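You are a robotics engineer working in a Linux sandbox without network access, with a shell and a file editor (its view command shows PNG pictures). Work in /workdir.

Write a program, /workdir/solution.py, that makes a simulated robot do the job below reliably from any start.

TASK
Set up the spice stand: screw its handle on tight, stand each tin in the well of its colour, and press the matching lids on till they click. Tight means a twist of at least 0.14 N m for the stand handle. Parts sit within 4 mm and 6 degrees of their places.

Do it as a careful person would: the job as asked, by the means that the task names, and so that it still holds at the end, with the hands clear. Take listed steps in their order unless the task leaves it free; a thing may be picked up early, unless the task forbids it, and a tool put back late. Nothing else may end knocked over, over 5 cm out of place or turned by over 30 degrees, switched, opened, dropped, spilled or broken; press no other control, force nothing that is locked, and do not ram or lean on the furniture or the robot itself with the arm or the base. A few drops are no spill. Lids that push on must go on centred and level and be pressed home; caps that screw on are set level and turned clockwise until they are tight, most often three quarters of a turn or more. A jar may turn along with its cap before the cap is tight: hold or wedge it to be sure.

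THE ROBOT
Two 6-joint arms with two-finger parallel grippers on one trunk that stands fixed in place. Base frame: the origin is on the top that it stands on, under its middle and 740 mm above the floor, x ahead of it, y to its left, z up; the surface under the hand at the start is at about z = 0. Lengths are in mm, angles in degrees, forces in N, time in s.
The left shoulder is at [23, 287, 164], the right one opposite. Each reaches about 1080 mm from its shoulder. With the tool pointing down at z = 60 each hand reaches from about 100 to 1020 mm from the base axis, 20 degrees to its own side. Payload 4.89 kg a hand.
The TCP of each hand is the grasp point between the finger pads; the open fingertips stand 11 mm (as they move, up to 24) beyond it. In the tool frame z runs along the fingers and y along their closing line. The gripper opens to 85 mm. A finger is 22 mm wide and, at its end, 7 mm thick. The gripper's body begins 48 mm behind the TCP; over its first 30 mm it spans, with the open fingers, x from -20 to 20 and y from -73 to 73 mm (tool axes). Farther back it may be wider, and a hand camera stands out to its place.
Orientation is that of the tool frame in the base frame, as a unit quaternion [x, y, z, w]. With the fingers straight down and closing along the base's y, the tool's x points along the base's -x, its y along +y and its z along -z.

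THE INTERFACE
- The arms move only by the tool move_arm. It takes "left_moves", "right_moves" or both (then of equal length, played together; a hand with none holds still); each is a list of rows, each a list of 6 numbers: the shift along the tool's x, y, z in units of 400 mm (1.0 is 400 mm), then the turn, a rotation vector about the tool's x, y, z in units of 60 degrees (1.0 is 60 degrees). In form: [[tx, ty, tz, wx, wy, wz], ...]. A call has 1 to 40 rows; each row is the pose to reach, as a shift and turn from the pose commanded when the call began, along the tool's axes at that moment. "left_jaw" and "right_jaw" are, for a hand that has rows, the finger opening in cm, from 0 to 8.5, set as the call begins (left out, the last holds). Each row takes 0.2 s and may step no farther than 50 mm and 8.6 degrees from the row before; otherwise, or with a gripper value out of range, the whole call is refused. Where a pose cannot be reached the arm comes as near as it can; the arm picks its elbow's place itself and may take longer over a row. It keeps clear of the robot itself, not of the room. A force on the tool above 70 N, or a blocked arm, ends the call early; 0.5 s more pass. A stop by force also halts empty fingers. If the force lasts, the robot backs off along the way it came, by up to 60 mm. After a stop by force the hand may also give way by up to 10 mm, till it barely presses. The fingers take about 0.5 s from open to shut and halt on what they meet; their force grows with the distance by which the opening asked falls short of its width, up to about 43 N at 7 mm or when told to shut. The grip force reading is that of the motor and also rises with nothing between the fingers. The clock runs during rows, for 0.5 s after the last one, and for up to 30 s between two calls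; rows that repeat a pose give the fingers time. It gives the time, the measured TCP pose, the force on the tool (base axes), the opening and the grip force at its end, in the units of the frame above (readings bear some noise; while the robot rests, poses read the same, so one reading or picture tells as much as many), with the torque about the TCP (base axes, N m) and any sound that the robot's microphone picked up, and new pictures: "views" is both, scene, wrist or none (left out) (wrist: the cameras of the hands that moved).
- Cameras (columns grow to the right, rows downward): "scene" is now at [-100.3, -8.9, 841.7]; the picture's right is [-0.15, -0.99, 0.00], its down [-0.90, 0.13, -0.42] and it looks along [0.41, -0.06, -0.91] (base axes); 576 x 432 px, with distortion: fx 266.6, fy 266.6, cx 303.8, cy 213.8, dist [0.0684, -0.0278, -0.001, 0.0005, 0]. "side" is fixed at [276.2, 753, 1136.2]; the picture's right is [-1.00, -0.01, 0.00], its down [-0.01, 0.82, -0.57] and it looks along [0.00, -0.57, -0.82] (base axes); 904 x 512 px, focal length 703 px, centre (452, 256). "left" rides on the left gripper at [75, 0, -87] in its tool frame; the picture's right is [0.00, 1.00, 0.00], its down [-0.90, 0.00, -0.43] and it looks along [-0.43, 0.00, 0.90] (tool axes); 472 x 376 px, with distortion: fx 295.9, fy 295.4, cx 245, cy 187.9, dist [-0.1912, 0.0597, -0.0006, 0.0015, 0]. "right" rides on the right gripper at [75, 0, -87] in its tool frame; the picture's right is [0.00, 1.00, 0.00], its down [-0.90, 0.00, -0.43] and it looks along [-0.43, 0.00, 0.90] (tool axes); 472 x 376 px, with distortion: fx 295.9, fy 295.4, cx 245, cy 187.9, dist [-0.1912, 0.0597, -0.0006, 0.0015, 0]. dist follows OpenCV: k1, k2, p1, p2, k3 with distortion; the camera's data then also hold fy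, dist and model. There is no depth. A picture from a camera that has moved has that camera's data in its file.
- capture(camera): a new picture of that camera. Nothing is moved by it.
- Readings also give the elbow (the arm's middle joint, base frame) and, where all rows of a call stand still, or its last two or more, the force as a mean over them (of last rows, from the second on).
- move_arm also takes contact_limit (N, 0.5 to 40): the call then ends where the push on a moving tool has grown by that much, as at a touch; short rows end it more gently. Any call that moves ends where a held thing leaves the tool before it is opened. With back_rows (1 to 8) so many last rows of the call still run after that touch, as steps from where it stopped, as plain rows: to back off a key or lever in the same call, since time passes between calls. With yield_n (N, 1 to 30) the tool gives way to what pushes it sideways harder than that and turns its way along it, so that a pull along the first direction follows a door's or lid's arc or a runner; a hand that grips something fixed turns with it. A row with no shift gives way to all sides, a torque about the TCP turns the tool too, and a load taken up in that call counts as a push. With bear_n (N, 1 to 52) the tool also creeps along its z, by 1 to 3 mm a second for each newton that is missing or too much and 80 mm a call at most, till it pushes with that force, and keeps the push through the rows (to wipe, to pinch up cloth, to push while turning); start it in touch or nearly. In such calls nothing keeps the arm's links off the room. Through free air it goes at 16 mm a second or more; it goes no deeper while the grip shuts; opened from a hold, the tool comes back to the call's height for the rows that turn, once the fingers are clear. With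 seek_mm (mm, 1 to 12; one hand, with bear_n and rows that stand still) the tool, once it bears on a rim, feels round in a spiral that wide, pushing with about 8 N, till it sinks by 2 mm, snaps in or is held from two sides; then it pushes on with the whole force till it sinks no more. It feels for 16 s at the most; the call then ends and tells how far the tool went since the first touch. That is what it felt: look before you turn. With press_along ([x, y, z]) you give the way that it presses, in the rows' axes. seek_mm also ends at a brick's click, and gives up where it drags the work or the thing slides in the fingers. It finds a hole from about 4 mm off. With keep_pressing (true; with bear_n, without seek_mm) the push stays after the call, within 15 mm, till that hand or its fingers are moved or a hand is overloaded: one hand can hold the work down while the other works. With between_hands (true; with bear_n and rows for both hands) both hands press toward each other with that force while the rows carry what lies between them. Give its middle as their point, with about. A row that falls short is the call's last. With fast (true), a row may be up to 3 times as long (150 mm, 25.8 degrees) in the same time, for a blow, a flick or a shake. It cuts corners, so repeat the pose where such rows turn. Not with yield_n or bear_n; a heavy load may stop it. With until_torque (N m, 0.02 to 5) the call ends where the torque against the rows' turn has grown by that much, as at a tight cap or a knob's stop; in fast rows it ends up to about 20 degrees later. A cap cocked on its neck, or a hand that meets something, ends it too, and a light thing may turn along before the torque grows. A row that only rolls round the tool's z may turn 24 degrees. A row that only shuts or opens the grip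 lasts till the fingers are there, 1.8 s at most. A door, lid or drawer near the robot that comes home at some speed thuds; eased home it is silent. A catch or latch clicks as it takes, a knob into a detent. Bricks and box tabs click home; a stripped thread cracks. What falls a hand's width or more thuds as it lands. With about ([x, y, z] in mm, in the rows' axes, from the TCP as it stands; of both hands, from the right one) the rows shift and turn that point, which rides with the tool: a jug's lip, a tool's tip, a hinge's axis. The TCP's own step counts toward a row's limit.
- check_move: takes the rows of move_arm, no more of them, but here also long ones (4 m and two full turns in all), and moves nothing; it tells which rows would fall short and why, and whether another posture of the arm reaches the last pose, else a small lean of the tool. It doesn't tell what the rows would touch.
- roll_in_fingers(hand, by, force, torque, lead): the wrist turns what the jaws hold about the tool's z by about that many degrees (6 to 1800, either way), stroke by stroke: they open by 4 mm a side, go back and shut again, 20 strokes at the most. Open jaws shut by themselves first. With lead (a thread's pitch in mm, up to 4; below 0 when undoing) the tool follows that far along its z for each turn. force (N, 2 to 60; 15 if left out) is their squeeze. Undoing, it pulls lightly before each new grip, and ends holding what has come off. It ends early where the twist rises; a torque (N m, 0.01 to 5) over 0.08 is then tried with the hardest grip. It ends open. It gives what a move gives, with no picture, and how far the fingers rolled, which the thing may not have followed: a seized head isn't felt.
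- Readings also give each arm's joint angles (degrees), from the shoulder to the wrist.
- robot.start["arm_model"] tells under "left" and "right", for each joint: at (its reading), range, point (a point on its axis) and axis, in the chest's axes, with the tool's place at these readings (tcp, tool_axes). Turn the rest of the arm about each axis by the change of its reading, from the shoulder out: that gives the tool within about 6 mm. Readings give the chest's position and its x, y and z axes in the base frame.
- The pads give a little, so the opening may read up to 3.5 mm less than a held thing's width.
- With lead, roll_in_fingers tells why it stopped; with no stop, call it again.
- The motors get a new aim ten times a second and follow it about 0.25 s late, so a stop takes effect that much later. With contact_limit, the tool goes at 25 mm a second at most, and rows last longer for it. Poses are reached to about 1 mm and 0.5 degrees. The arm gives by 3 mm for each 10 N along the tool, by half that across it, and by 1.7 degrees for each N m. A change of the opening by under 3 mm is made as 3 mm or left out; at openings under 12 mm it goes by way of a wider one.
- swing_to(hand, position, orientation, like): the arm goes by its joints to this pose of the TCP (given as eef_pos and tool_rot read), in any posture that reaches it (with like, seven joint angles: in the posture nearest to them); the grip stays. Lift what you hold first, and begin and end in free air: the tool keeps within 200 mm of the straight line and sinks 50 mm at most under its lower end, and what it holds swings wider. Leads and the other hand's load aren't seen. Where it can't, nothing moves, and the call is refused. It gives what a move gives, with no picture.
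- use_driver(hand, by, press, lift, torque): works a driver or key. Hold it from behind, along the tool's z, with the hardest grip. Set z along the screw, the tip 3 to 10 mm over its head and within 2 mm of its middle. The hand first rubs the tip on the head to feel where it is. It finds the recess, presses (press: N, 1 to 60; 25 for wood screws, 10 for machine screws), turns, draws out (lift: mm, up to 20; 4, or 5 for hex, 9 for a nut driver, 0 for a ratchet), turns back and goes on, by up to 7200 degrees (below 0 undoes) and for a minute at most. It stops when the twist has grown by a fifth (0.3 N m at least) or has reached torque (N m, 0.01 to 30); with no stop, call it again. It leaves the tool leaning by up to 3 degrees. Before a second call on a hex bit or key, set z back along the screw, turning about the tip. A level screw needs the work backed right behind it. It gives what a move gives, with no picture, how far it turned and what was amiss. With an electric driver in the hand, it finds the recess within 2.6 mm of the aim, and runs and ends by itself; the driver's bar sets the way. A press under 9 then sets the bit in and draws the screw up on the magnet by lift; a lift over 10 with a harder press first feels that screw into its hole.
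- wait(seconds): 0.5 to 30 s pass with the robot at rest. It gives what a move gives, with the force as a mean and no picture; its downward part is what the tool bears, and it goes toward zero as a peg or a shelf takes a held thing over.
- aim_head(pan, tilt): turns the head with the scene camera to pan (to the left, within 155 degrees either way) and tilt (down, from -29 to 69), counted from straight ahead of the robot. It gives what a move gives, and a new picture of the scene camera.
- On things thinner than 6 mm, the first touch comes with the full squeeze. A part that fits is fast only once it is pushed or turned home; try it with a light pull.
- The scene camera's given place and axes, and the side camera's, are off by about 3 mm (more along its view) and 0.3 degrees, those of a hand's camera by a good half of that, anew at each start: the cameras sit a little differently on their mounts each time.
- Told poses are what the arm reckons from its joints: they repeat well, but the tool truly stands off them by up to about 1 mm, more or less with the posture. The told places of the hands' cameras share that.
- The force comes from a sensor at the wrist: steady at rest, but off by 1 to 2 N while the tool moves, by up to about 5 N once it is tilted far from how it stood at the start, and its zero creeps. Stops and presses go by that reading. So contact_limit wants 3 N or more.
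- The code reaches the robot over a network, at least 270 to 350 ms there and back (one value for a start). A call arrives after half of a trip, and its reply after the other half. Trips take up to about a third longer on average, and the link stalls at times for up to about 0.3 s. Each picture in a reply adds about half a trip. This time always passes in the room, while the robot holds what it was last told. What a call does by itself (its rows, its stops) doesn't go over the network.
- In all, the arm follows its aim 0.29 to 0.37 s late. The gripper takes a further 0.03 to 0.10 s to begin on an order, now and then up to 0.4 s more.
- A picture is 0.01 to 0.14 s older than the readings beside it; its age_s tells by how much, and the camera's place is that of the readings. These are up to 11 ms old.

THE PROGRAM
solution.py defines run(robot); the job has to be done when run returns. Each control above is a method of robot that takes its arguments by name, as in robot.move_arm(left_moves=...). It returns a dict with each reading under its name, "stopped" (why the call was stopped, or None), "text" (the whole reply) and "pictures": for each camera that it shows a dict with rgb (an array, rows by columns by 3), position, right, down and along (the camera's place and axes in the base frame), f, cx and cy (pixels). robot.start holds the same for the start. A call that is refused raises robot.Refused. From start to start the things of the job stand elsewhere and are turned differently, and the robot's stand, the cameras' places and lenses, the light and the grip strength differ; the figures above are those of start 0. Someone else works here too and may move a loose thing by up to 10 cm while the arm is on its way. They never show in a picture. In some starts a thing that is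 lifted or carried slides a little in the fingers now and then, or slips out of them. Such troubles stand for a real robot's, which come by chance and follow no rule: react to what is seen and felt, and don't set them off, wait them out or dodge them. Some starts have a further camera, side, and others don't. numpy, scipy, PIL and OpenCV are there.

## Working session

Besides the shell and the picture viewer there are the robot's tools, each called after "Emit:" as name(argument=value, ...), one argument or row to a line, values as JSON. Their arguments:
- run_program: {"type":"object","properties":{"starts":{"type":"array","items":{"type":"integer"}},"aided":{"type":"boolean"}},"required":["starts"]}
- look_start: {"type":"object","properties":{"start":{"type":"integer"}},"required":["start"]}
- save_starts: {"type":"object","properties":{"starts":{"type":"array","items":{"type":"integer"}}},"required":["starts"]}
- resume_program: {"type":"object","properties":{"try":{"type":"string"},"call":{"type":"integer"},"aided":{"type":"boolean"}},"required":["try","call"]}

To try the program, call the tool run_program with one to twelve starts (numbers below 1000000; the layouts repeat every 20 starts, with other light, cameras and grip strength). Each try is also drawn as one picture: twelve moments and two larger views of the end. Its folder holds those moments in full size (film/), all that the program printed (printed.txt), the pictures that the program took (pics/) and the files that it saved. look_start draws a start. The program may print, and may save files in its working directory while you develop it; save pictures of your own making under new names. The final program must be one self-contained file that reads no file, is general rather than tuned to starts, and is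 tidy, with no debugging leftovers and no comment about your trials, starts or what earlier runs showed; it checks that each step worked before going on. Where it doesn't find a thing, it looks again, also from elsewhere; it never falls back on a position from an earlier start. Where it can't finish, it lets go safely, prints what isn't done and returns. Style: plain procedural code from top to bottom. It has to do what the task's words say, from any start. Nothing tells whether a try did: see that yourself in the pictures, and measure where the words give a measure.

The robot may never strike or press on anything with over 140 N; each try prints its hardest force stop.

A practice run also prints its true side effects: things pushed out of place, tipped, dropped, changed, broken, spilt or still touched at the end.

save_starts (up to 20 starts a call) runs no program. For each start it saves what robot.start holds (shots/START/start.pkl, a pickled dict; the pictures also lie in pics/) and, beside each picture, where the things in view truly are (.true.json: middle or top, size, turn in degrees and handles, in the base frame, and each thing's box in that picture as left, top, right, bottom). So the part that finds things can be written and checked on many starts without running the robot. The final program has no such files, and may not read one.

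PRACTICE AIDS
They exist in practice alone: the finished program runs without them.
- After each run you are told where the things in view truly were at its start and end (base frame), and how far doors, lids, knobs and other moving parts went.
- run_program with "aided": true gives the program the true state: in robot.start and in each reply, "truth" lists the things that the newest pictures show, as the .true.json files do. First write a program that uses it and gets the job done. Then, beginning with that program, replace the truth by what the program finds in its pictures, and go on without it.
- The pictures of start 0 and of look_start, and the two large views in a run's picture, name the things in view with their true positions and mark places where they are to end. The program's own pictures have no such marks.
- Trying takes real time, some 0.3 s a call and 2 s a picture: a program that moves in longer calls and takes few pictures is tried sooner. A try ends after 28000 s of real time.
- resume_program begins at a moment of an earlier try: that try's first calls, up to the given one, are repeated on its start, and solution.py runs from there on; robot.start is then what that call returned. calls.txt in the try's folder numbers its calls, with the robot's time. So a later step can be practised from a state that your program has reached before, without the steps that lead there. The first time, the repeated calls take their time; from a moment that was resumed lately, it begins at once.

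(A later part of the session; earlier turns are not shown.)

```bash
cd /workdir && ls && wc -l src/*.py && cat src/10_head.py src/20_arm.py
```

```text
__pycache__
build.sh
dev.py
e1.py
e10.py
e11.py
e12.py
e13.py
e2.py
e3.py
e4.py
e5.py
e6.py
e7.py
e8.py
e9.py
ed.py
geo.py
hand_meta.pk
hand_res.pk
last.sh
lib.py
lid_meta.pk
mk_hand.py
mk_open.py
mkresume.py
mont.py
odd.sh
pics
rim.pk
runs
shots
show.sh
solution.py
src
src_028
start0
t_c.py
t_edge.py
t_ex.py
t_find.py
t_g.py
t_hand.py
t_ip.py
t_lid.py
t_r.py
t_rim.py
t_stand.py
t_white.py
t_white2.py
t_white3.py
tb.py
tin_pairs.pk
v
   214 src/10_head.py
   286 src/20_arm.py
   242 src/30_see.py
   436 src/35_find.py
   129 src/40_plan.py
   504 src/50_work.py
    82 src/90_debug.py
     6 src/b1.py
     8 src/b2.py
    39 src/exp1.py
    28 src/exp2.py
    13 src/exp3.py
    35 src/exp4.py
    15 src/exp_r.py
    19 src/run.py
  2056 total
"""Set up the spice stand: handle screwed on tight, tins in their wells, lids pressed home.

Lengths are in mm and angles in degrees. A pose is a 4 x 4 matrix in the base frame. Every part is
round, so its pose is the middle of its foot ('at') and the way its axis points ('axis').
"""
import cv2
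import numpy as np
from scipy.optimize import linear_sum_assignment
from scipy.spatial.transform import Rotation

X, Y, Z = np.eye(3)
COLOURS = ('white', 'green', 'red', 'yellow', 'purple', 'black')  # The wells, clockwise.
NAMES = ('handle',) + tuple(colour + ' ' + kind for kind in ('tin', 'lid') for colour in COLOURS)

# The parts: outlines as (height, radius).
OUTLINE = {
    'tin': np.array([(0, 23), (52, 23)], float),
    'lid': np.array([(0, 25.5), (14, 25.5)], float),
    'handle': np.array([(0, 16), (7, 16), (17, 11), (60, 10.8), (69, 14.5), (85, 14.5), (93, 10)], float),
}
HEIGHT = {kind: outline[-1, 0] for kind, outline in OUTLINE.items()}
RADIUS = {kind: outline[:, 1].max() for kind, outline in OUTLINE.items()}
STAND_RADIUS, STAND_HEIGHT, STUD_HEIGHT = 108.0, 26.0, 40.0
WELL_RING, WELL_RADIUS, WELL_FLOOR = 72.0, 24.7, 12.0
BOARD_HALF, BOARD_TOP = np.array([150.0, 350.0]), 10.0
LEAFLET_HALF, LEAFLET_TOP, LEAFLET_LEAN, LEAFLET_DEPTH = 210.0, 265.0, 134.0, 193.0

# What the cameras see of round things: sections from the foot's middle over the side to the top's middle,
# as (height, radius, whether a line shows there: 1 all round, 2 on the near side alone).
SECTION = {
    'tin': [(0.5, 0, 0), (0.5, 22.5, 1), (15.3, 23.1, 1), (38.3, 23, 1), (48.5, 22.6, 0), (52, 21.1, 1), (52, 0, 0)],
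    'white tin': [(0.5, 0, 0), (0.5, 22.7, 1), (15.3, 23.1, 1), (38, 23, 1), (51.5, 22.45, 0), (52, 21.6, 2), (52, 0, 0)],
    'lid': [(0, 0, 0), (0, 25.5, 1), (12, 25.45, 0), (14, 24.45, 1), (14, 0, 0)],
    'handle': [(0, 0, 0), (0, 16, 1), (7, 16, 1), (17, 11, 0), (45, 9.1, 0), (60, 10.8, 0), (69, 14.2, 0), (85, 14.6, 0),
               (92.6, 9.8, 1), (92.6, 0, 0)],
    'stand': [(1.5, 0, 0), (1.5, 107.7, 0), (21.4, 108, 0), (26, 103, 0), (26, 0, 0)],
    'well': [(26, 27.5, 0), (23.4, 24.35, 0), (13, 23.6, 1), (13, 0, 0)],
    'filled well': [(55, 23.5, 0), (65, 23.5, 1), (65, 0, 0)],
    'disc': [(26.3, 20, 0), (26.3, 16.1, 1), (26.3, 0, 0)],
}

# How far a fit may take a thing along and about the x, y and z axes.
SEATED, STANDING = (3, 3, 0.1, 0.001, 0.001, 0.001), (10, 10, 0.01, 0.001, 0.001, 8)
RESTING, LOOSE = (10, 10, 0.01, 8, 8, 8), (10, 10, 4, 8, 8, 8)

CELL = 4  # The side of a cell in maps of the table.
FLATTEST = 64  # How far from straight down a line of sight may lean in a search.
# Tints as (log of brightness against the board, redness, yellowness), and how much they vary with the light.
PAINT = {'white': (-0.15, 0.01, 0.01), 'green': (-0.95, -0.37, 0.38), 'red': (-1.0, 0.8, 0.04),
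         'yellow': (-0.6, 0.23, 0.64), 'purple': (-0.85, 0.26, -0.43), 'black': (-1.22, 0.01, -0.01)}
SPICE = {'white': (0.0, 0.0, -0.01), 'green': (-0.75, -0.09, 0.36), 'red': (-0.85, 0.75, 0.08),
         'yellow': (-0.55, 0.34, 0.62), 'purple': (-1.05, 0.38, -0.07), 'black': (-1.25, 0.05, 0.02)}
STEEL = ((-1.05, 0.19, 0.13), (-0.7, 0.03, 0.02))  # A tin's bottom mirrors the table or the board.
BRASS, TINT_SPREAD = (-0.8, 0.25, 0.5), np.array([0.4, 0.13, 0.13])

# Grips as (height on the part, how far the fingertips reach past it): along the part's axis, and slanted to it.
GRIP_ON_TOP = {'tin': (38, 11), 'lid': (8, 5.5), 'handle': (78, 13)}
GRIPS_ASKEW = {'tin': ((28, 12), (40, 12), (16, 12)), 'lid': ((17, 8),), 'handle': ((44, 6), (27, 6), (77, 7))}
# How far a part goes in after passing the rim of its well, its tin or the stud.
ENTRY = {'tin': 14.0, 'lid': 11.0, 'handle': 10.0}
BEAD = 1.4  # How much higher a lid sits before it clicks.
PITCH, THREAD, TIGHT = 1.25, 3.5, 0.16  # mm a turn, mm of thread, N m.

# The robot.
SIDE = {'left': 1, 'right': -1}
OTHER = {'left': 'right', 'right': 'left'}
SHOULDER = np.array([60.0, 420.0, 163.9])
UPPER_ARM, FOREARM, SIDEWAYS, WRIST, HAND = 425.0, 392.2, 134.0, 100.0, 241.8
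JOINT_LOW, JOINT_HIGH = np.array([(-165, -90, 15, -60, -68, -171), (165, 105, 158, 265, 68, 171)])
CAMERA_AT, CAMERA_LEAN = np.array([75.0, 0.0, -87.4]), 25.48
# Places (x, y to the hand's side, z) and pitches of a hand's camera for the first look at the table.
OVERVIEWS = ((330, 330, 415, 24), (240, 290, 460, 0), (280, 70, 440, 8))
OVERVIEW_OFFSETS = ((0, 0, 0), (-50, 60, -30))
# Where an idle arm waits: (heading, reach, height).
PARKING = {'left': ((25, 360, 290), (110, 380, 290), (-20, 300, 330)),
           'right': ((-20, 360, 290), (15, 300, 330), (-45, 300, 290))}


# ---------------------------------------------------------------- geometry

def unit(v):
    return v / np.maximum(np.linalg.norm(v, axis=-1, keepdims=True), 1e-9)


def dot(a, b):
    return (a * b).sum(-1)


def level_gap(a, b):
    return np.linalg.norm((a - b)[..., :2], axis=-1)


def angle(a, b):
    return np.degrees(np.arccos(np.clip(dot(unit(a), unit(b)), -1, 1)))


def heading(degrees):
    a = np.radians(degrees)
    return np.stack([np.cos(a), np.sin(a), 0 * a], -1)


def shift(v):
    v = np.asarray(v, float)
    pose = np.tile(np.eye(4), v.shape[:-1] + (1, 1))
    pose[..., :3, 3] = v
    return pose


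def turn(axis, degrees):
    vector = np.multiply.outer(np.asarray(degrees, float), axis)
    pose = shift(0 * vector)
    pose[..., :3, :3] = Rotation.from_rotvec(vector, degrees=True).as_matrix()
    return pose


def frame(at, axis):
    """A pose with z along the axis and y level."""
    y = np.cross(Z, axis)
    y = unit(y) if np.linalg.norm(y) > 1e-3 else Y
    pose = shift(at)
    pose[:3, :3] = np.stack([np.cross(y, axis), y, axis], 1)
    return pose


def apply(pose, points):
    return np.asarray(points, float) @ np.swapaxes(pose[..., :3, :3], -1, -2) + pose[..., None, :3, 3]


def difference(a, b):
    """The shift and the rotation vector that lead from pose a to pose b, along the axes of a."""
    d = np.linalg.inv(a) @ b
    return d[..., :3, 3], Rotation.from_matrix(d[..., :3, :3]).as_rotvec(degrees=True)


def middle(part):
    return part['at'] + part['axis'] * HEIGHT[part['kind']] / 2


def top_of(part):
    return part['at'] + part['axis'] * HEIGHT[part['kind']]


def reversed_part(part):
    return dict(part, at=top_of(part), axis=-part['axis'])


def kind_of(name):
    return name.split()[-1]


def colour_of(name):
    return name.split()[0]


def moved(pose, part):
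    return dict(part, at=apply(pose, [part['at']])[0], axis=pose[:3, :3] @ part['axis'])


def rod(a, b, radius=0.0, coat=0.0):
    """A solid: the cylinder from a to b with a rounded coat all over it."""
    a, b = np.broadcast_arrays(np.asarray(a, float), np.asarray(b, float))
    half = np.linalg.norm(b - a, axis=-1, keepdims=True) / 2
    return np.concatenate([(a + b) / 2, unit(b - a), half, half * 0 + radius, half * 0 + coat], -1)


def gap_to_rods(points, rods):
    """The distance from each point (..., n, 3) to the nearest of the rods (..., k, 9); negative inside."""
    d = points[..., :, None, :] - rods[..., None, :, :3]
    along = dot(d, rods[..., None, :, 3:6])
    out = np.sqrt(np.maximum(dot(d, d) - along ** 2, 0)) - rods[..., None, :, 7]
    along = np.abs(along) - rods[..., None, :, 6]
    gap = np.minimum(np.maximum(along, out), 0) + np.hypot(np.maximum(along, 0), np.maximum(out, 0))
    return (gap - rods[..., None, :, 8]).min(-1)


def part_rods(part, coat=0.0):
    outline = OUTLINE[part['kind']]
    return [rod(part['at'] + part['axis'] * h0, part['at'] + part['axis'] * h1, max(r0, r1), coat)
            for (h0, r0), (h1, r1) in zip(outline, outline[1:])]


def in_plan(thing, points):
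    """Points in the axes of the stand, the board or the leaflet."""
    return (np.asarray(points, float) - thing['at']) @ turn(Z, thing['yaw'])[:3, :3]


def well(stand, colour):
    """The middle of a well's floor."""
    return stand['at'] + WELL_RING * heading(stand['yaw'] - 60 * COLOURS.index(colour)) + WELL_FLOOR * Z


def gap_to_board(board, points):
    """The level distance to the board's edge; negative over the board."""
    return (np.abs(in_plan(board, points)[..., :2]) - BOARD_HALF).max(-1)


def ground(job, points):
    """The height of whatever lies under the points: the table, the board, the stand, or a part on the stand."""
    level = np.where(gap_to_board(job['board'], points) < 0, BOARD_TOP, 0.0)
    if job['stand'] and (level_gap(points, job['stand']['at']) < STAND_RADIUS).any():
        discs = [(job['stand']['at'] + STAND_HEIGHT * Z, STAND_RADIUS)]
        discs += [(well(job['stand'], colour), WELL_RADIUS) for colour in COLOURS]
        discs += [(top_of(job['parts'][name]), RADIUS[kind_of(name)]) for name in NAMES if name in job['placed']]
        for top, radius in discs:
            level = np.where(level_gap(points, top) < radius, top[2], level)
    return level


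def gap_to_leaflet(leaflet, points):
    x, y, z = np.moveaxis(in_plan(leaflet, points), -1, 0)
    front = (z * LEAFLET_LEAN - x * LEAFLET_TOP) / np.hypot(LEAFLET_LEAN, LEAFLET_TOP)
    return np.maximum.reduce([front, np.abs(y) - leaflet['half'], z - LEAFLET_TOP])


# ---------------------------------------------------------------- the arms

def joints_for(hand, poses):
    """Heading, shoulder, elbow, wrist pitch, wrist bend and roll (radians) for tool poses; nan where out of reach."""
    side = SIDE[hand]
    x, z = poses[..., :3, 0], poses[..., :3, 2]
    wrist = poses[..., :3, 3] - HAND * z - SHOULDER * [1, side, 1]
    with np.errstate(invalid='ignore'):
        swing = np.arctan2(wrist[..., 1], wrist[..., 0]) + side * np.arcsin(SIDEWAYS / np.hypot(wrist[..., 0], wrist[..., 1]))
        ahead = heading(np.degrees(swing))
        across = np.cross(Z, ahead)
        link = unit(np.cross(z, across))
        out, up = dot(wrist - WRIST * link, ahead), (wrist - WRIST * link)[..., 2]
        elbow = np.arccos((out ** 2 + up ** 2 - UPPER_ARM ** 2 - FOREARM ** 2) / (2 * UPPER_ARM * FOREARM))
        shoulder = np.arctan2(out, up) - np.arctan2(FOREARM * np.sin(elbow), UPPER_ARM + FOREARM * np.cos(elbow))
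        pitch = np.arctan2(-link[..., 2], dot(link, ahead))
        bend = np.arcsin(dot(z, across))
        roll = np.arctan2(dot(x, np.cross(link, z)), -dot(x, link))
    return np.stack([swing, shoulder, elbow, pitch, bend, roll], -1)


def joint_room(joints):
    """How far the joint that is nearest to its end still is from there, as about so many mm of the hand's way."""
    angles = np.degrees(joints)
    angles[..., 3] = angles[..., 1] + angles[..., 2] - angles[..., 3]
    return np.nan_to_num(5 * np.minimum(angles - JOINT_LOW, JOINT_HIGH - angles).min(-1), nan=-999)


def arm_chain(hand, joints):
    """The tool poses for these joints, and the arm's links as rods from the foot to the wrist."""
    swing, shoulder, elbow, pitch, bend, roll = (joints[..., k, None] for k in range(6))
    ahead = heading(np.degrees(swing[..., 0]))
    across = np.cross(Z, ahead)
    inward = -SIDE[hand] * across
    base = SHOULDER * [1, SIDE[hand], 1] + 0 * ahead
    knee = base + UPPER_ARM * (np.sin(shoulder) * ahead + np.cos(shoulder) * Z)
    first = knee + FOREARM * (np.sin(shoulder + elbow) * ahead + np.cos(shoulder + elbow) * Z)
    second = first + SIDEWAYS * inward
    link = np.cos(pitch) * ahead - np.sin(pitch) * Z
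    third = second + WRIST * link
    z = np.cos(bend) * np.cross(across, link) + np.sin(bend) * across
    x = np.sin(roll) * np.cross(link, z) - np.cos(roll) * link
    poses = shift(third + HAND * z)
    poses[..., :3, :3] = np.stack([x, np.cross(z, x), z], -1)
    links = [(base * [1, 1, 0], base + 15 * Z, 70), (base, base + 150 * inward, 64),
             (base + 138 * inward, knee + 138 * inward, 54), (knee, knee + 150 * inward, 62), (knee, first, 42),
             (first - 20 * inward, second, 43), (second - 20 * link, third, 43), (third - 20 * z, third + 115 * z, 43)]
    return poses, np.stack([rod(a, b, 0, coat) for a, b, coat in links], -2)


def fingertip(opening):
    """How far the fingertips stand beyond the TCP at this opening."""
    return 57.15 * np.sqrt(1 - (opening / 114.3 - 0.094) ** 2) - 32.4


def hand_balls(opening):
    """The gripper and its camera as balls (x, y, z, radius) in the tool frame."""
    y, tip = opening / 2, fingertip(opening)
    finger = [(x, y + out, tip - 1, 1) for x in (-10, 0, 10) for out in (1, 6)]
    finger += [(x, y + 7, tip - back, 7) for x in (-4, 4) for back in (13, 23, 33)]
    finger += [(x, y + out, tip - back, 10) for x in (-8, 8) for out, back in ((10, 46), (24, 55))]
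    finger += [(0, y / 2 + 42, tip - 76, 17), (0, 58, tip - 98, 17), (0, 22, -70, 23)]
    body = [(0, 0, -112, 42), (-44, 0, -102, 24), (55, 0, -112, 16), (81, 0, -101, 22)]
    return np.array(finger + [(x, -out, z, r) for x, out, z, r in finger] + body, float)


def part_balls(part):
    """Balls (x, y, z, radius) that outline a part."""
    ring = heading(np.arange(0, 360, 45))
    points = np.vstack([ring * (r - 2) + Z * np.clip(h, 2, HEIGHT[part['kind']] - 2) for h, r in OUTLINE[part['kind']][[0, -1]]])
    return np.c_[apply(frame(part['at'], part['axis']), points), np.full(len(points), 2.0)]


def arm_rods(hand, pose, opening=85.0):
    """A whole arm as rods, for the other arm to keep clear of."""
    links = arm_chain(hand, joints_for(hand, pose))[1]
    y, tip = opening / 2, fingertip(opening)
    spans = [((0, -52, -75), (0, 52, -75), 26), ((-44, 0, -102), (81, 0, -101), 24),
             ((0, y + 7, tip - 8), (0, y + 18, -45), 15), ((0, -y - 7, tip - 8), (0, -y - 18, -45), 15)]
    return np.vstack([links] + [rod(*apply(pose, [a, b]), 0, coat) for a, b, coat in spans])


def parking_pose(hand, number):
    swing, reach, height = PARKING[hand][number]
    spot = shift(SHOULDER * [1, SIDE[hand], 0]) @ turn(Z, swing) @ shift([reach, -SIDE[hand] * SIDEWAYS, height])
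    return spot @ turn(Y, 180)


def fixed_rods(job):
    """The camera post between the arms, and whatever else was seen lying about."""
    post = [rod((0, 0, 0), (0, 0, 70), 56, 8), rod((-70, 0, 105), (60, 0, 105), 0, 45), rod((-10, 0, 110), (-160, 0, 850), 0, 45)]
    return post + job['clutter']


def stand_rods(job, coat=0.0):
    at = job['stand']['at']
    return [rod(at, at + STAND_HEIGHT * Z, STAND_RADIUS, coat), rod(at, at + STUD_HEIGHT * Z, 4, coat)]


def clearance(job, hand, poses, opening, skip=(), other=None):
    """The least room that the arm has at each of the poses; below 0 it is too near something or can't get there."""
    poses = np.asarray(poses)
    joints = joints_for(hand, poses)
    room = joint_room(joints)
    good = np.flatnonzero(room > -40)
    things = fixed_rods(job) + (stand_rods(job, 2) if job['stand'] and 'stand' not in skip else [])
    things += [r for name, part in job['parts'].items() if name not in skip for r in part_rods(part, 3)]
    other = arm_rods(OTHER[hand], tool_pose(job, OTHER[hand]) if other is None else other)
    other[:, 8] += 15
    things = np.vstack(things + [other])
    load = job['load'][hand]
    own = hand_balls(opening) if load is None else np.vstack([hand_balls(opening), part_balls(load)])
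    for k in range(0, len(good), 200):
        chunk = good[k:k + 200]
        links = arm_chain(hand, joints[chunk])[1]
        outer = links[:, 4:]
        spine = outer[..., None, :3] + outer[..., None, 3:6] * outer[..., None, 6:7] * np.linspace(-1, 1, 5)[:, None]
        points = np.concatenate([apply(poses[chunk], own[:, :3]), spine.reshape(len(chunk), -1, 3)], 1)
        radii = np.r_[own[:, 3], np.repeat(outer[0, :, 8], 5)]
        x, y, z = np.moveaxis(points - job['board']['at'], -1, 0)
        low, high = points.min((0, 1)), points.max((0, 1))
        near = np.linalg.norm(things[:, :3] - things[:, :3].clip(low, high), axis=1) < things[:, 6:].sum(1) + 80
        near[0] = True
        gaps = np.minimum.reduce([gap_to_rods(points, things[near]), gap_to_leaflet(job['leaflet'], points) - 8,
                                  345 - x, y + 750, np.maximum(70 - x, 648 - z)]) - radii
        beyond = np.r_[:len(own), len(own) + 10:len(radii)]
        gaps[:, beyond] = np.minimum(gaps[:, beyond], gap_to_rods(points[:, beyond], links[:, :3]) - radii[beyond] - 10)
        gaps[:, :len(own)] = np.minimum(gaps[:, :len(own)], gap_to_rods(points[:, :len(own)], links[:, :1]) - own[:, 3] - 32)
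        gaps[:, :len(own)] = np.minimum(gaps[:, :len(own)], gap_to_rods(points[:, :len(own)], links[:, 4:5]) - own[:, 3] - 10)
        above = np.minimum(z, np.maximum(z - BOARD_TOP, gap_to_board(job['board'], points))) - radii * np.where(radii > 12, 1.2, 1)
        above[:, len(hand_balls(opening)):len(own)] += 4
        above = above.min(-1) - 1.5
        room[chunk] = np.minimum.reduce([room[chunk], gaps.min(-1), np.where(above < 0, above, 999)])
    return room


# ---------------------------------------------------------------- moving

def tool_pose(job, hand):
    pose = shift(job['now'][hand + '_eef_pos'])
    pose[:3, :3] = Rotation.from_quat(job['now'][hand + '_tool_rot']).as_matrix()
    return pose


def opening_of(job, hand):
    return job['now'][hand + '_gripper_width']


def line(a, b, step=40.0):
    """Poses along the straight way from a to b, a row apart."""
    way, spin = difference(a, b)
    count = int(max(np.linalg.norm(way) / step, np.linalg.norm(spin) / 7.5)) + 1
    share = np.arange(1, count + 1) / count
    return a @ shift(np.outer(share, way)) @ turn(spin, share)


def sweep(hand, a, b):
    """Poses on the way from a to b when the joints turn evenly, a row apart."""
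    first, last = joints_for(hand, a), joints_for(hand, b)
    if not np.isfinite(first + last).all():
        return line(a, b)
    poses = arm_chain(hand, np.linspace(first, last, 200))[0]
    way, spin = difference(poses[:-1], poses[1:])
    cost = np.r_[0, np.cumsum(np.maximum(np.linalg.norm(way, axis=1) / 40, np.linalg.norm(spin, axis=1) / 7.5) + 1e-9)]
    share = np.interp(np.linspace(0, cost[-1], int(cost[-1]) + 2)[1:], cost, np.linspace(0, 1, 200))
    return arm_chain(hand, first + np.outer(share, last - first))[0]


def rows_for(start, poses):
    """Rows for the poses; a turn that passes half a circle goes on the same way round."""
    way, spin = difference(start, np.asarray(poses))
    for k in range(1, len(spin)):
        if np.linalg.norm(spin[k] - spin[k - 1]) > 180:
            spin[k] -= 360 * unit(spin[k])
    return np.c_[way / 400, spin / 60]


def command(job, control, **arguments):
    """Call one of the robot's controls. Returns why it was stopped or refused, or None."""
    try:
        job['now'] = getattr(job['robot'], control)(**arguments)
    except job['robot'].Refused as refusal:
        return str(refusal)
    job['heard'] += ' ' + str(job['now'].get('heard'))
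    return job['now']['stopped']


def move(job, hand, poses, opening=None, **options):
    """Go through the poses. Returns why the move was stopped, or None."""
    if opening is not None:
        options[hand + '_jaw'] = float(np.clip(opening / 10, 0, 8.5))
    poses = list(poses) + [poses[-1]]
    while poses:
        start = tool_pose(job, hand)
        poses = list(line(start, poses[0]))[:-1] + poses
        rows = rows_for(start, poses[:40])
        rows = rows[np.maximum.accumulate(np.linalg.norm(rows[:, 3:], axis=1)) < 2.5]
        stop = command(job, 'move_arm', **{hand + '_moves': rows.tolist()}, **options)
        if stop:
            return stop
        poses = poses[len(rows):]
    return None


def slide(job, hand, goal, step=40.0, **options):
    return move(job, hand, line(tool_pose(job, hand), goal, step), **options)


def set_jaw(job, hand, opening):
    return move(job, hand, [tool_pose(job, hand)], opening)


def alike(a, b, distance, degrees):
    way, spin = difference(a, b)
    return np.linalg.norm(way) < distance and np.linalg.norm(spin) < degrees


def is_at(job, hand, goal):
    return alike(tool_pose(job, hand), goal, 3, 2)


def path_through(hand, stops):
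    """Poses from the first stop to the last: straight at both ends, by the joints in between."""
    legs = [sweep(hand, a, b) for a, b in zip(stops[1:-2], stops[2:-1])]
    rise, descent = ([] if alike(a, b, 0.1, 0.1) else [line(a, b)] for a, b in (stops[:2], stops[-2:]))
    return np.concatenate(rise + legs + descent)


def direct_ways(job, hand, ends, opening):
    """Stops for going up, across and down, the lowest way first."""
    for height in (0, 130, 170, 220, 280, 340):
        yield [ends[0], *(shift(Z * max(height - pose[2, 3], 0)) @ pose for pose in ends), ends[1]]


def detours(job, hand, ends, opening):
    """Stops for going by way of some other posture that has room, the shortest way first."""
    lifted = []
    for end in ends:
        poses = shift(np.outer(np.arange(0, max(220 - end[2, 3], 1), 20), Z)) @ end
        lifted.append(poses[clearance(job, hand, poses, opening).argmax()])
    joints = joints_for(hand, np.array(lifted))
    if np.isfinite(joints).all():
        draw = np.random.default_rng(0)
        between = joints[0] + draw.random((600, 1)) * (joints[1] - joints[0]) + draw.normal(0, (0.5, 0.4, 0.4, 0.4, 0.3, 0.4), (600, 6))
        vias = arm_chain(hand, between[np.argsort(np.linalg.norm(between[:, None] - joints, axis=-1).sum(-1))])[0]
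        for via in vias[(clearance(job, hand, vias, opening) > 25) & (vias[:, 2, 3] > 130)][:60]:
            yield [ends[0], lifted[0], via, lifted[1], ends[1]]


def route(job, hand, goal, opening):
    """The poses of a way to the goal that has room, or None."""
    ends = np.array([tool_pose(job, hand), goal])
    room_at_ends = clearance(job, hand, ends, opening)
    for plans in (direct_ways, detours):
        ways = []
        for stops in plans(job, hand, ends, opening):
            path = path_through(hand, stops)
            room = clearance(job, hand, path, opening)
            from_ends = np.linalg.norm(path[:, None, :3, 3] - ends[:, :3, 3], axis=-1)
            wanted = np.minimum((room_at_ends + 0.12 * np.maximum(from_ends - 50, 0)).min(-1), 25)
            if (room > np.minimum(wanted, 0) - 2).all():
                ways.append((max((wanted - room).max(), 2), path))
        for _, path in sorted(ways, key=lambda way: way[0])[:6]:
            if not falls_short(job, hand, path):
                return path
    return None


def falls_short(job, hand, path):
    """Ask the robot whether its own body is in the way."""
    some = path[np.unique(np.linspace(0, len(path) - 1, 40).round().astype(int))]
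    try:
        reply = job['robot'].check_move(**{hand + '_moves': rows_for(tool_pose(job, hand), some).tolist()})
    except job['robot'].Refused:
        return True
    return 'would fall short' in reply['text']


def travel(job, hand, goal, opening=None, onward=None):
    """Take the hand over to the goal, unless it couldn't go on from there to the onward pose. Returns whether it got there."""
    if is_at(job, hand, goal) and opening is None:
        return True
    path = route(job, hand, goal, max(opening or 0, opening_of(job, hand)))
    if path is None or (onward is not None and falls_short(job, hand, np.concatenate([path, line(goal, onward)]))):
        return False
    return not move(job, hand, path, opening) and is_at(job, hand, goal)
```

```bash
cd /workdir && cat src/40_plan.py
```

```text
# ---------------------------------------------------------------- choosing poses

def ranked(job, hands, stages, cost, skip=()):
    """Candidates, best first, as (hand, where the other arm waits, number). Each stage is (poses, opening)."""
    found = []
    for rank, hand in enumerate(hands):
        roll = np.abs(joints_for(hand, stages[0][0]) - joints_for(hand, tool_pose(job, hand)))[:, 5]
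        for spot in range(len(PARKING[hand])):
            parked = parking_pose(OTHER[hand], spot)
            room = np.where(cost < 99, 15.0, 0)
            for poses, opening in stages:
                alive = np.flatnonzero(room > 0)
                room[alive] = np.minimum(room[alive], clearance(job, hand, poses[alive], opening, skip, parked))
            score = room - cost - np.nan_to_num(roll) - 5 * rank - (0 if is_at(job, OTHER[hand], parked) else 1 + (spot > 0))
            found += [(score[k], hand, spot, k) for k in np.flatnonzero(room > 0)]
    return [entry[1:] for entry in sorted(found, reverse=True)]


def hands_for(at):
    return ('left', 'right') if at[1] > 0 else ('right', 'left')


def park(job, hand, spot=0):
    return travel(job, hand, parking_pose(hand, spot))


def make_way(job, hand, spot):
    """Send the other arm to its waiting place; this hand steps back first if it is in the way."""
    return park(job, OTHER[hand], spot) or (park(job, hand) and park(job, OTHER[hand], spot))


def go_to_best(job, choices, poses, opening=None, onward=None):
    """Go to the pose of the best choice that can be got to, and onward from. Returns its hand and number, or None."""
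    loaded, choices = job['held'], list(choices)
    for _ in range(min(len(choices), 10)):
        hand, spot, k = choices.pop(0)
        if make_way(job, hand, spot) and travel(job, hand, poses[k], opening, None if onward is None else onward[k]):
            return hand, k
        if loaded and not holds(job, hand):
            break
        choices.sort(key=lambda choice: choice[0] == hand and alike(poses[choice[2]], poses[k], 50, 25))
    return None


def grips_for(part):
    """The grips to try on a part as it lies, the handiest first, as (slant from its axis, height, reach past that)."""
    kind, rise = part['kind'], part['axis'][2]
    slants = (60, 67, 75, 90, 105) if abs(rise) < 0.7 else (60, 45, 30, 15)
    return [(0, *GRIP_ON_TOP[kind])] * bool(rise > 0.7) + [(slant, *place) for slant in slants for place in GRIPS_ASKEW[kind]]


def grip_width(kind, grip):
    return 2 * np.interp(grip[1], *OUTLINE[kind].T)


def grasps(part, grip):
    """Tool poses that hold the part in this grip, with the camera toward the part's top."""
    slant, height, beyond = grip
    tool = shift(Z * height) @ turn(Y, 180 + slant) @ shift(Z * (beyond - fingertip(grip_width(part['kind'], grip))))
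    return frame(part['at'], part['axis']) @ turn(Z, np.arange(0, 360, 10.0)) @ tool


def plan_grasp(job, part, grip, hands, near=None):
    """The grasps of a part, the jaws' opening for them, and the choices among them; near is a pose to keep to."""
    poses = grasps(part if part['axis'][2] > -0.7 else reversed_part(part), grip)
    cost = 25 * np.abs(poses[:, 2, 1]) + 99 * (poses[:, 2, 2] > -0.4)
    if near is not None:
        cost += np.linalg.norm(difference(near, poses)[1], axis=1) / 5
    width = grip_width(part['kind'], grip)
    stacked = [name for name, other in job['parts'].items() if level_gap(middle(other), middle(part)) < 6]
    for opening in (width + 18, width + 10):
        stages = [(poses, opening), (poses, width), (poses @ shift(-25 * Z), opening), (poses @ shift(-75 * Z), opening)]
        choices = ranked(job, hands, stages, cost, stacked)
        if choices:
            break
    return poses, opening, choices


def grip_for(job, name, failed=()):
    """The handiest grip in which the part can be taken, or None."""
    part = job['parts'][name]
    return next((grip for grip in grips_for(part) if grip not in failed and plan_grasp(job, part, grip, hands_for(part['at']))[2]), None)


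def room_at(job, spots, skip=None):
    """How far each spot on the ground is from the nearest thing."""
    things = fixed_rods(job) + stand_rods(job) + [r for name, part in job['parts'].items() if name != skip for r in part_rods(part)]
    things += [rod(SHOULDER * [1, side, 0], SHOULDER * [1, side, 1], 170) for side in SIDE.values()]
    return np.minimum(gap_to_rods(spots + 15 * Z, np.array(things)), gap_to_leaflet(job['leaflet'], spots))


def free_spots(job, size, near):
    """Level places with room for something of this radius, the handiest first."""
    spots = grid(np.arange(150, 600, 25), np.arange(-575, 576, 25))
    spots[:, 2] = ground(job, spots)
    room, edge = room_at(job, spots) - size, gap_to_board(job['board'], spots)
    cost = np.linalg.norm(spots - near, axis=1) / 12 - np.minimum(room, 80) / 2.5 + 12 * (edge > 0)
    good = np.flatnonzero((room > 22) & (np.abs(edge) > size + 6) & (in_plan(job['board'], spots)[:, 0] < 250))
    return spots[good[np.argsort(cost[good])]]


def placings(load, at, lying=False):
    """Tool poses that put the held part at this place, upright or lying, turned every way."""
    tool = np.linalg.inv(frame(load['at'], load['axis']))
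    if lying:
        tools = shift([-HEIGHT[load['kind']] / 2, 0, RADIUS[load['kind']]]) @ turn(Y, 90) @ turn(Z, [0, 180]) @ tool
        tool = tools[np.argmin(tools[:, 2, 2])]
    return shift(at) @ turn(Z, np.arange(0, 360, 10.0)) @ tool


def plan_set_down(job, hand, lying):
    """Poses and choices for setting the held part down where it can then be taken from its top, or toward it."""
    load, opening = job['load'][hand], opening_of(job, hand)
    size = np.hypot(RADIUS[load['kind']], HEIGHT[load['kind']] / 2 * lying)
    for spot in free_spots(job, size, tool_pose(job, hand)[:3, 3])[:40]:
        poses = placings(load, spot, lying)
        stages = [(poses, opening + 16), (shift(25 * Z) @ poses, opening), (poses @ shift(-60 * Z), opening + 16)]
        choices = ranked(job, [hand], stages, np.zeros(len(poses)))
        later = dict(job, load=dict.fromkeys(SIDE))
        for choice in choices[:6 if lying else 1]:
            part = moved(poses[choice[2]], load)
            if plan_grasp(later, part, grips_for(part)[0], hands_for(spot))[2]:
                return poses, [choice] if lying else choices
    return None, []


def camera_pose(at, yaw, pitch):
    """The tool pose that has the camera at this place, leaning from straight down by the pitch."""
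    return shift(at) @ turn(Z, yaw) @ turn(Y, 180 + CAMERA_LEAN - pitch) @ shift(-CAMERA_AT)
```

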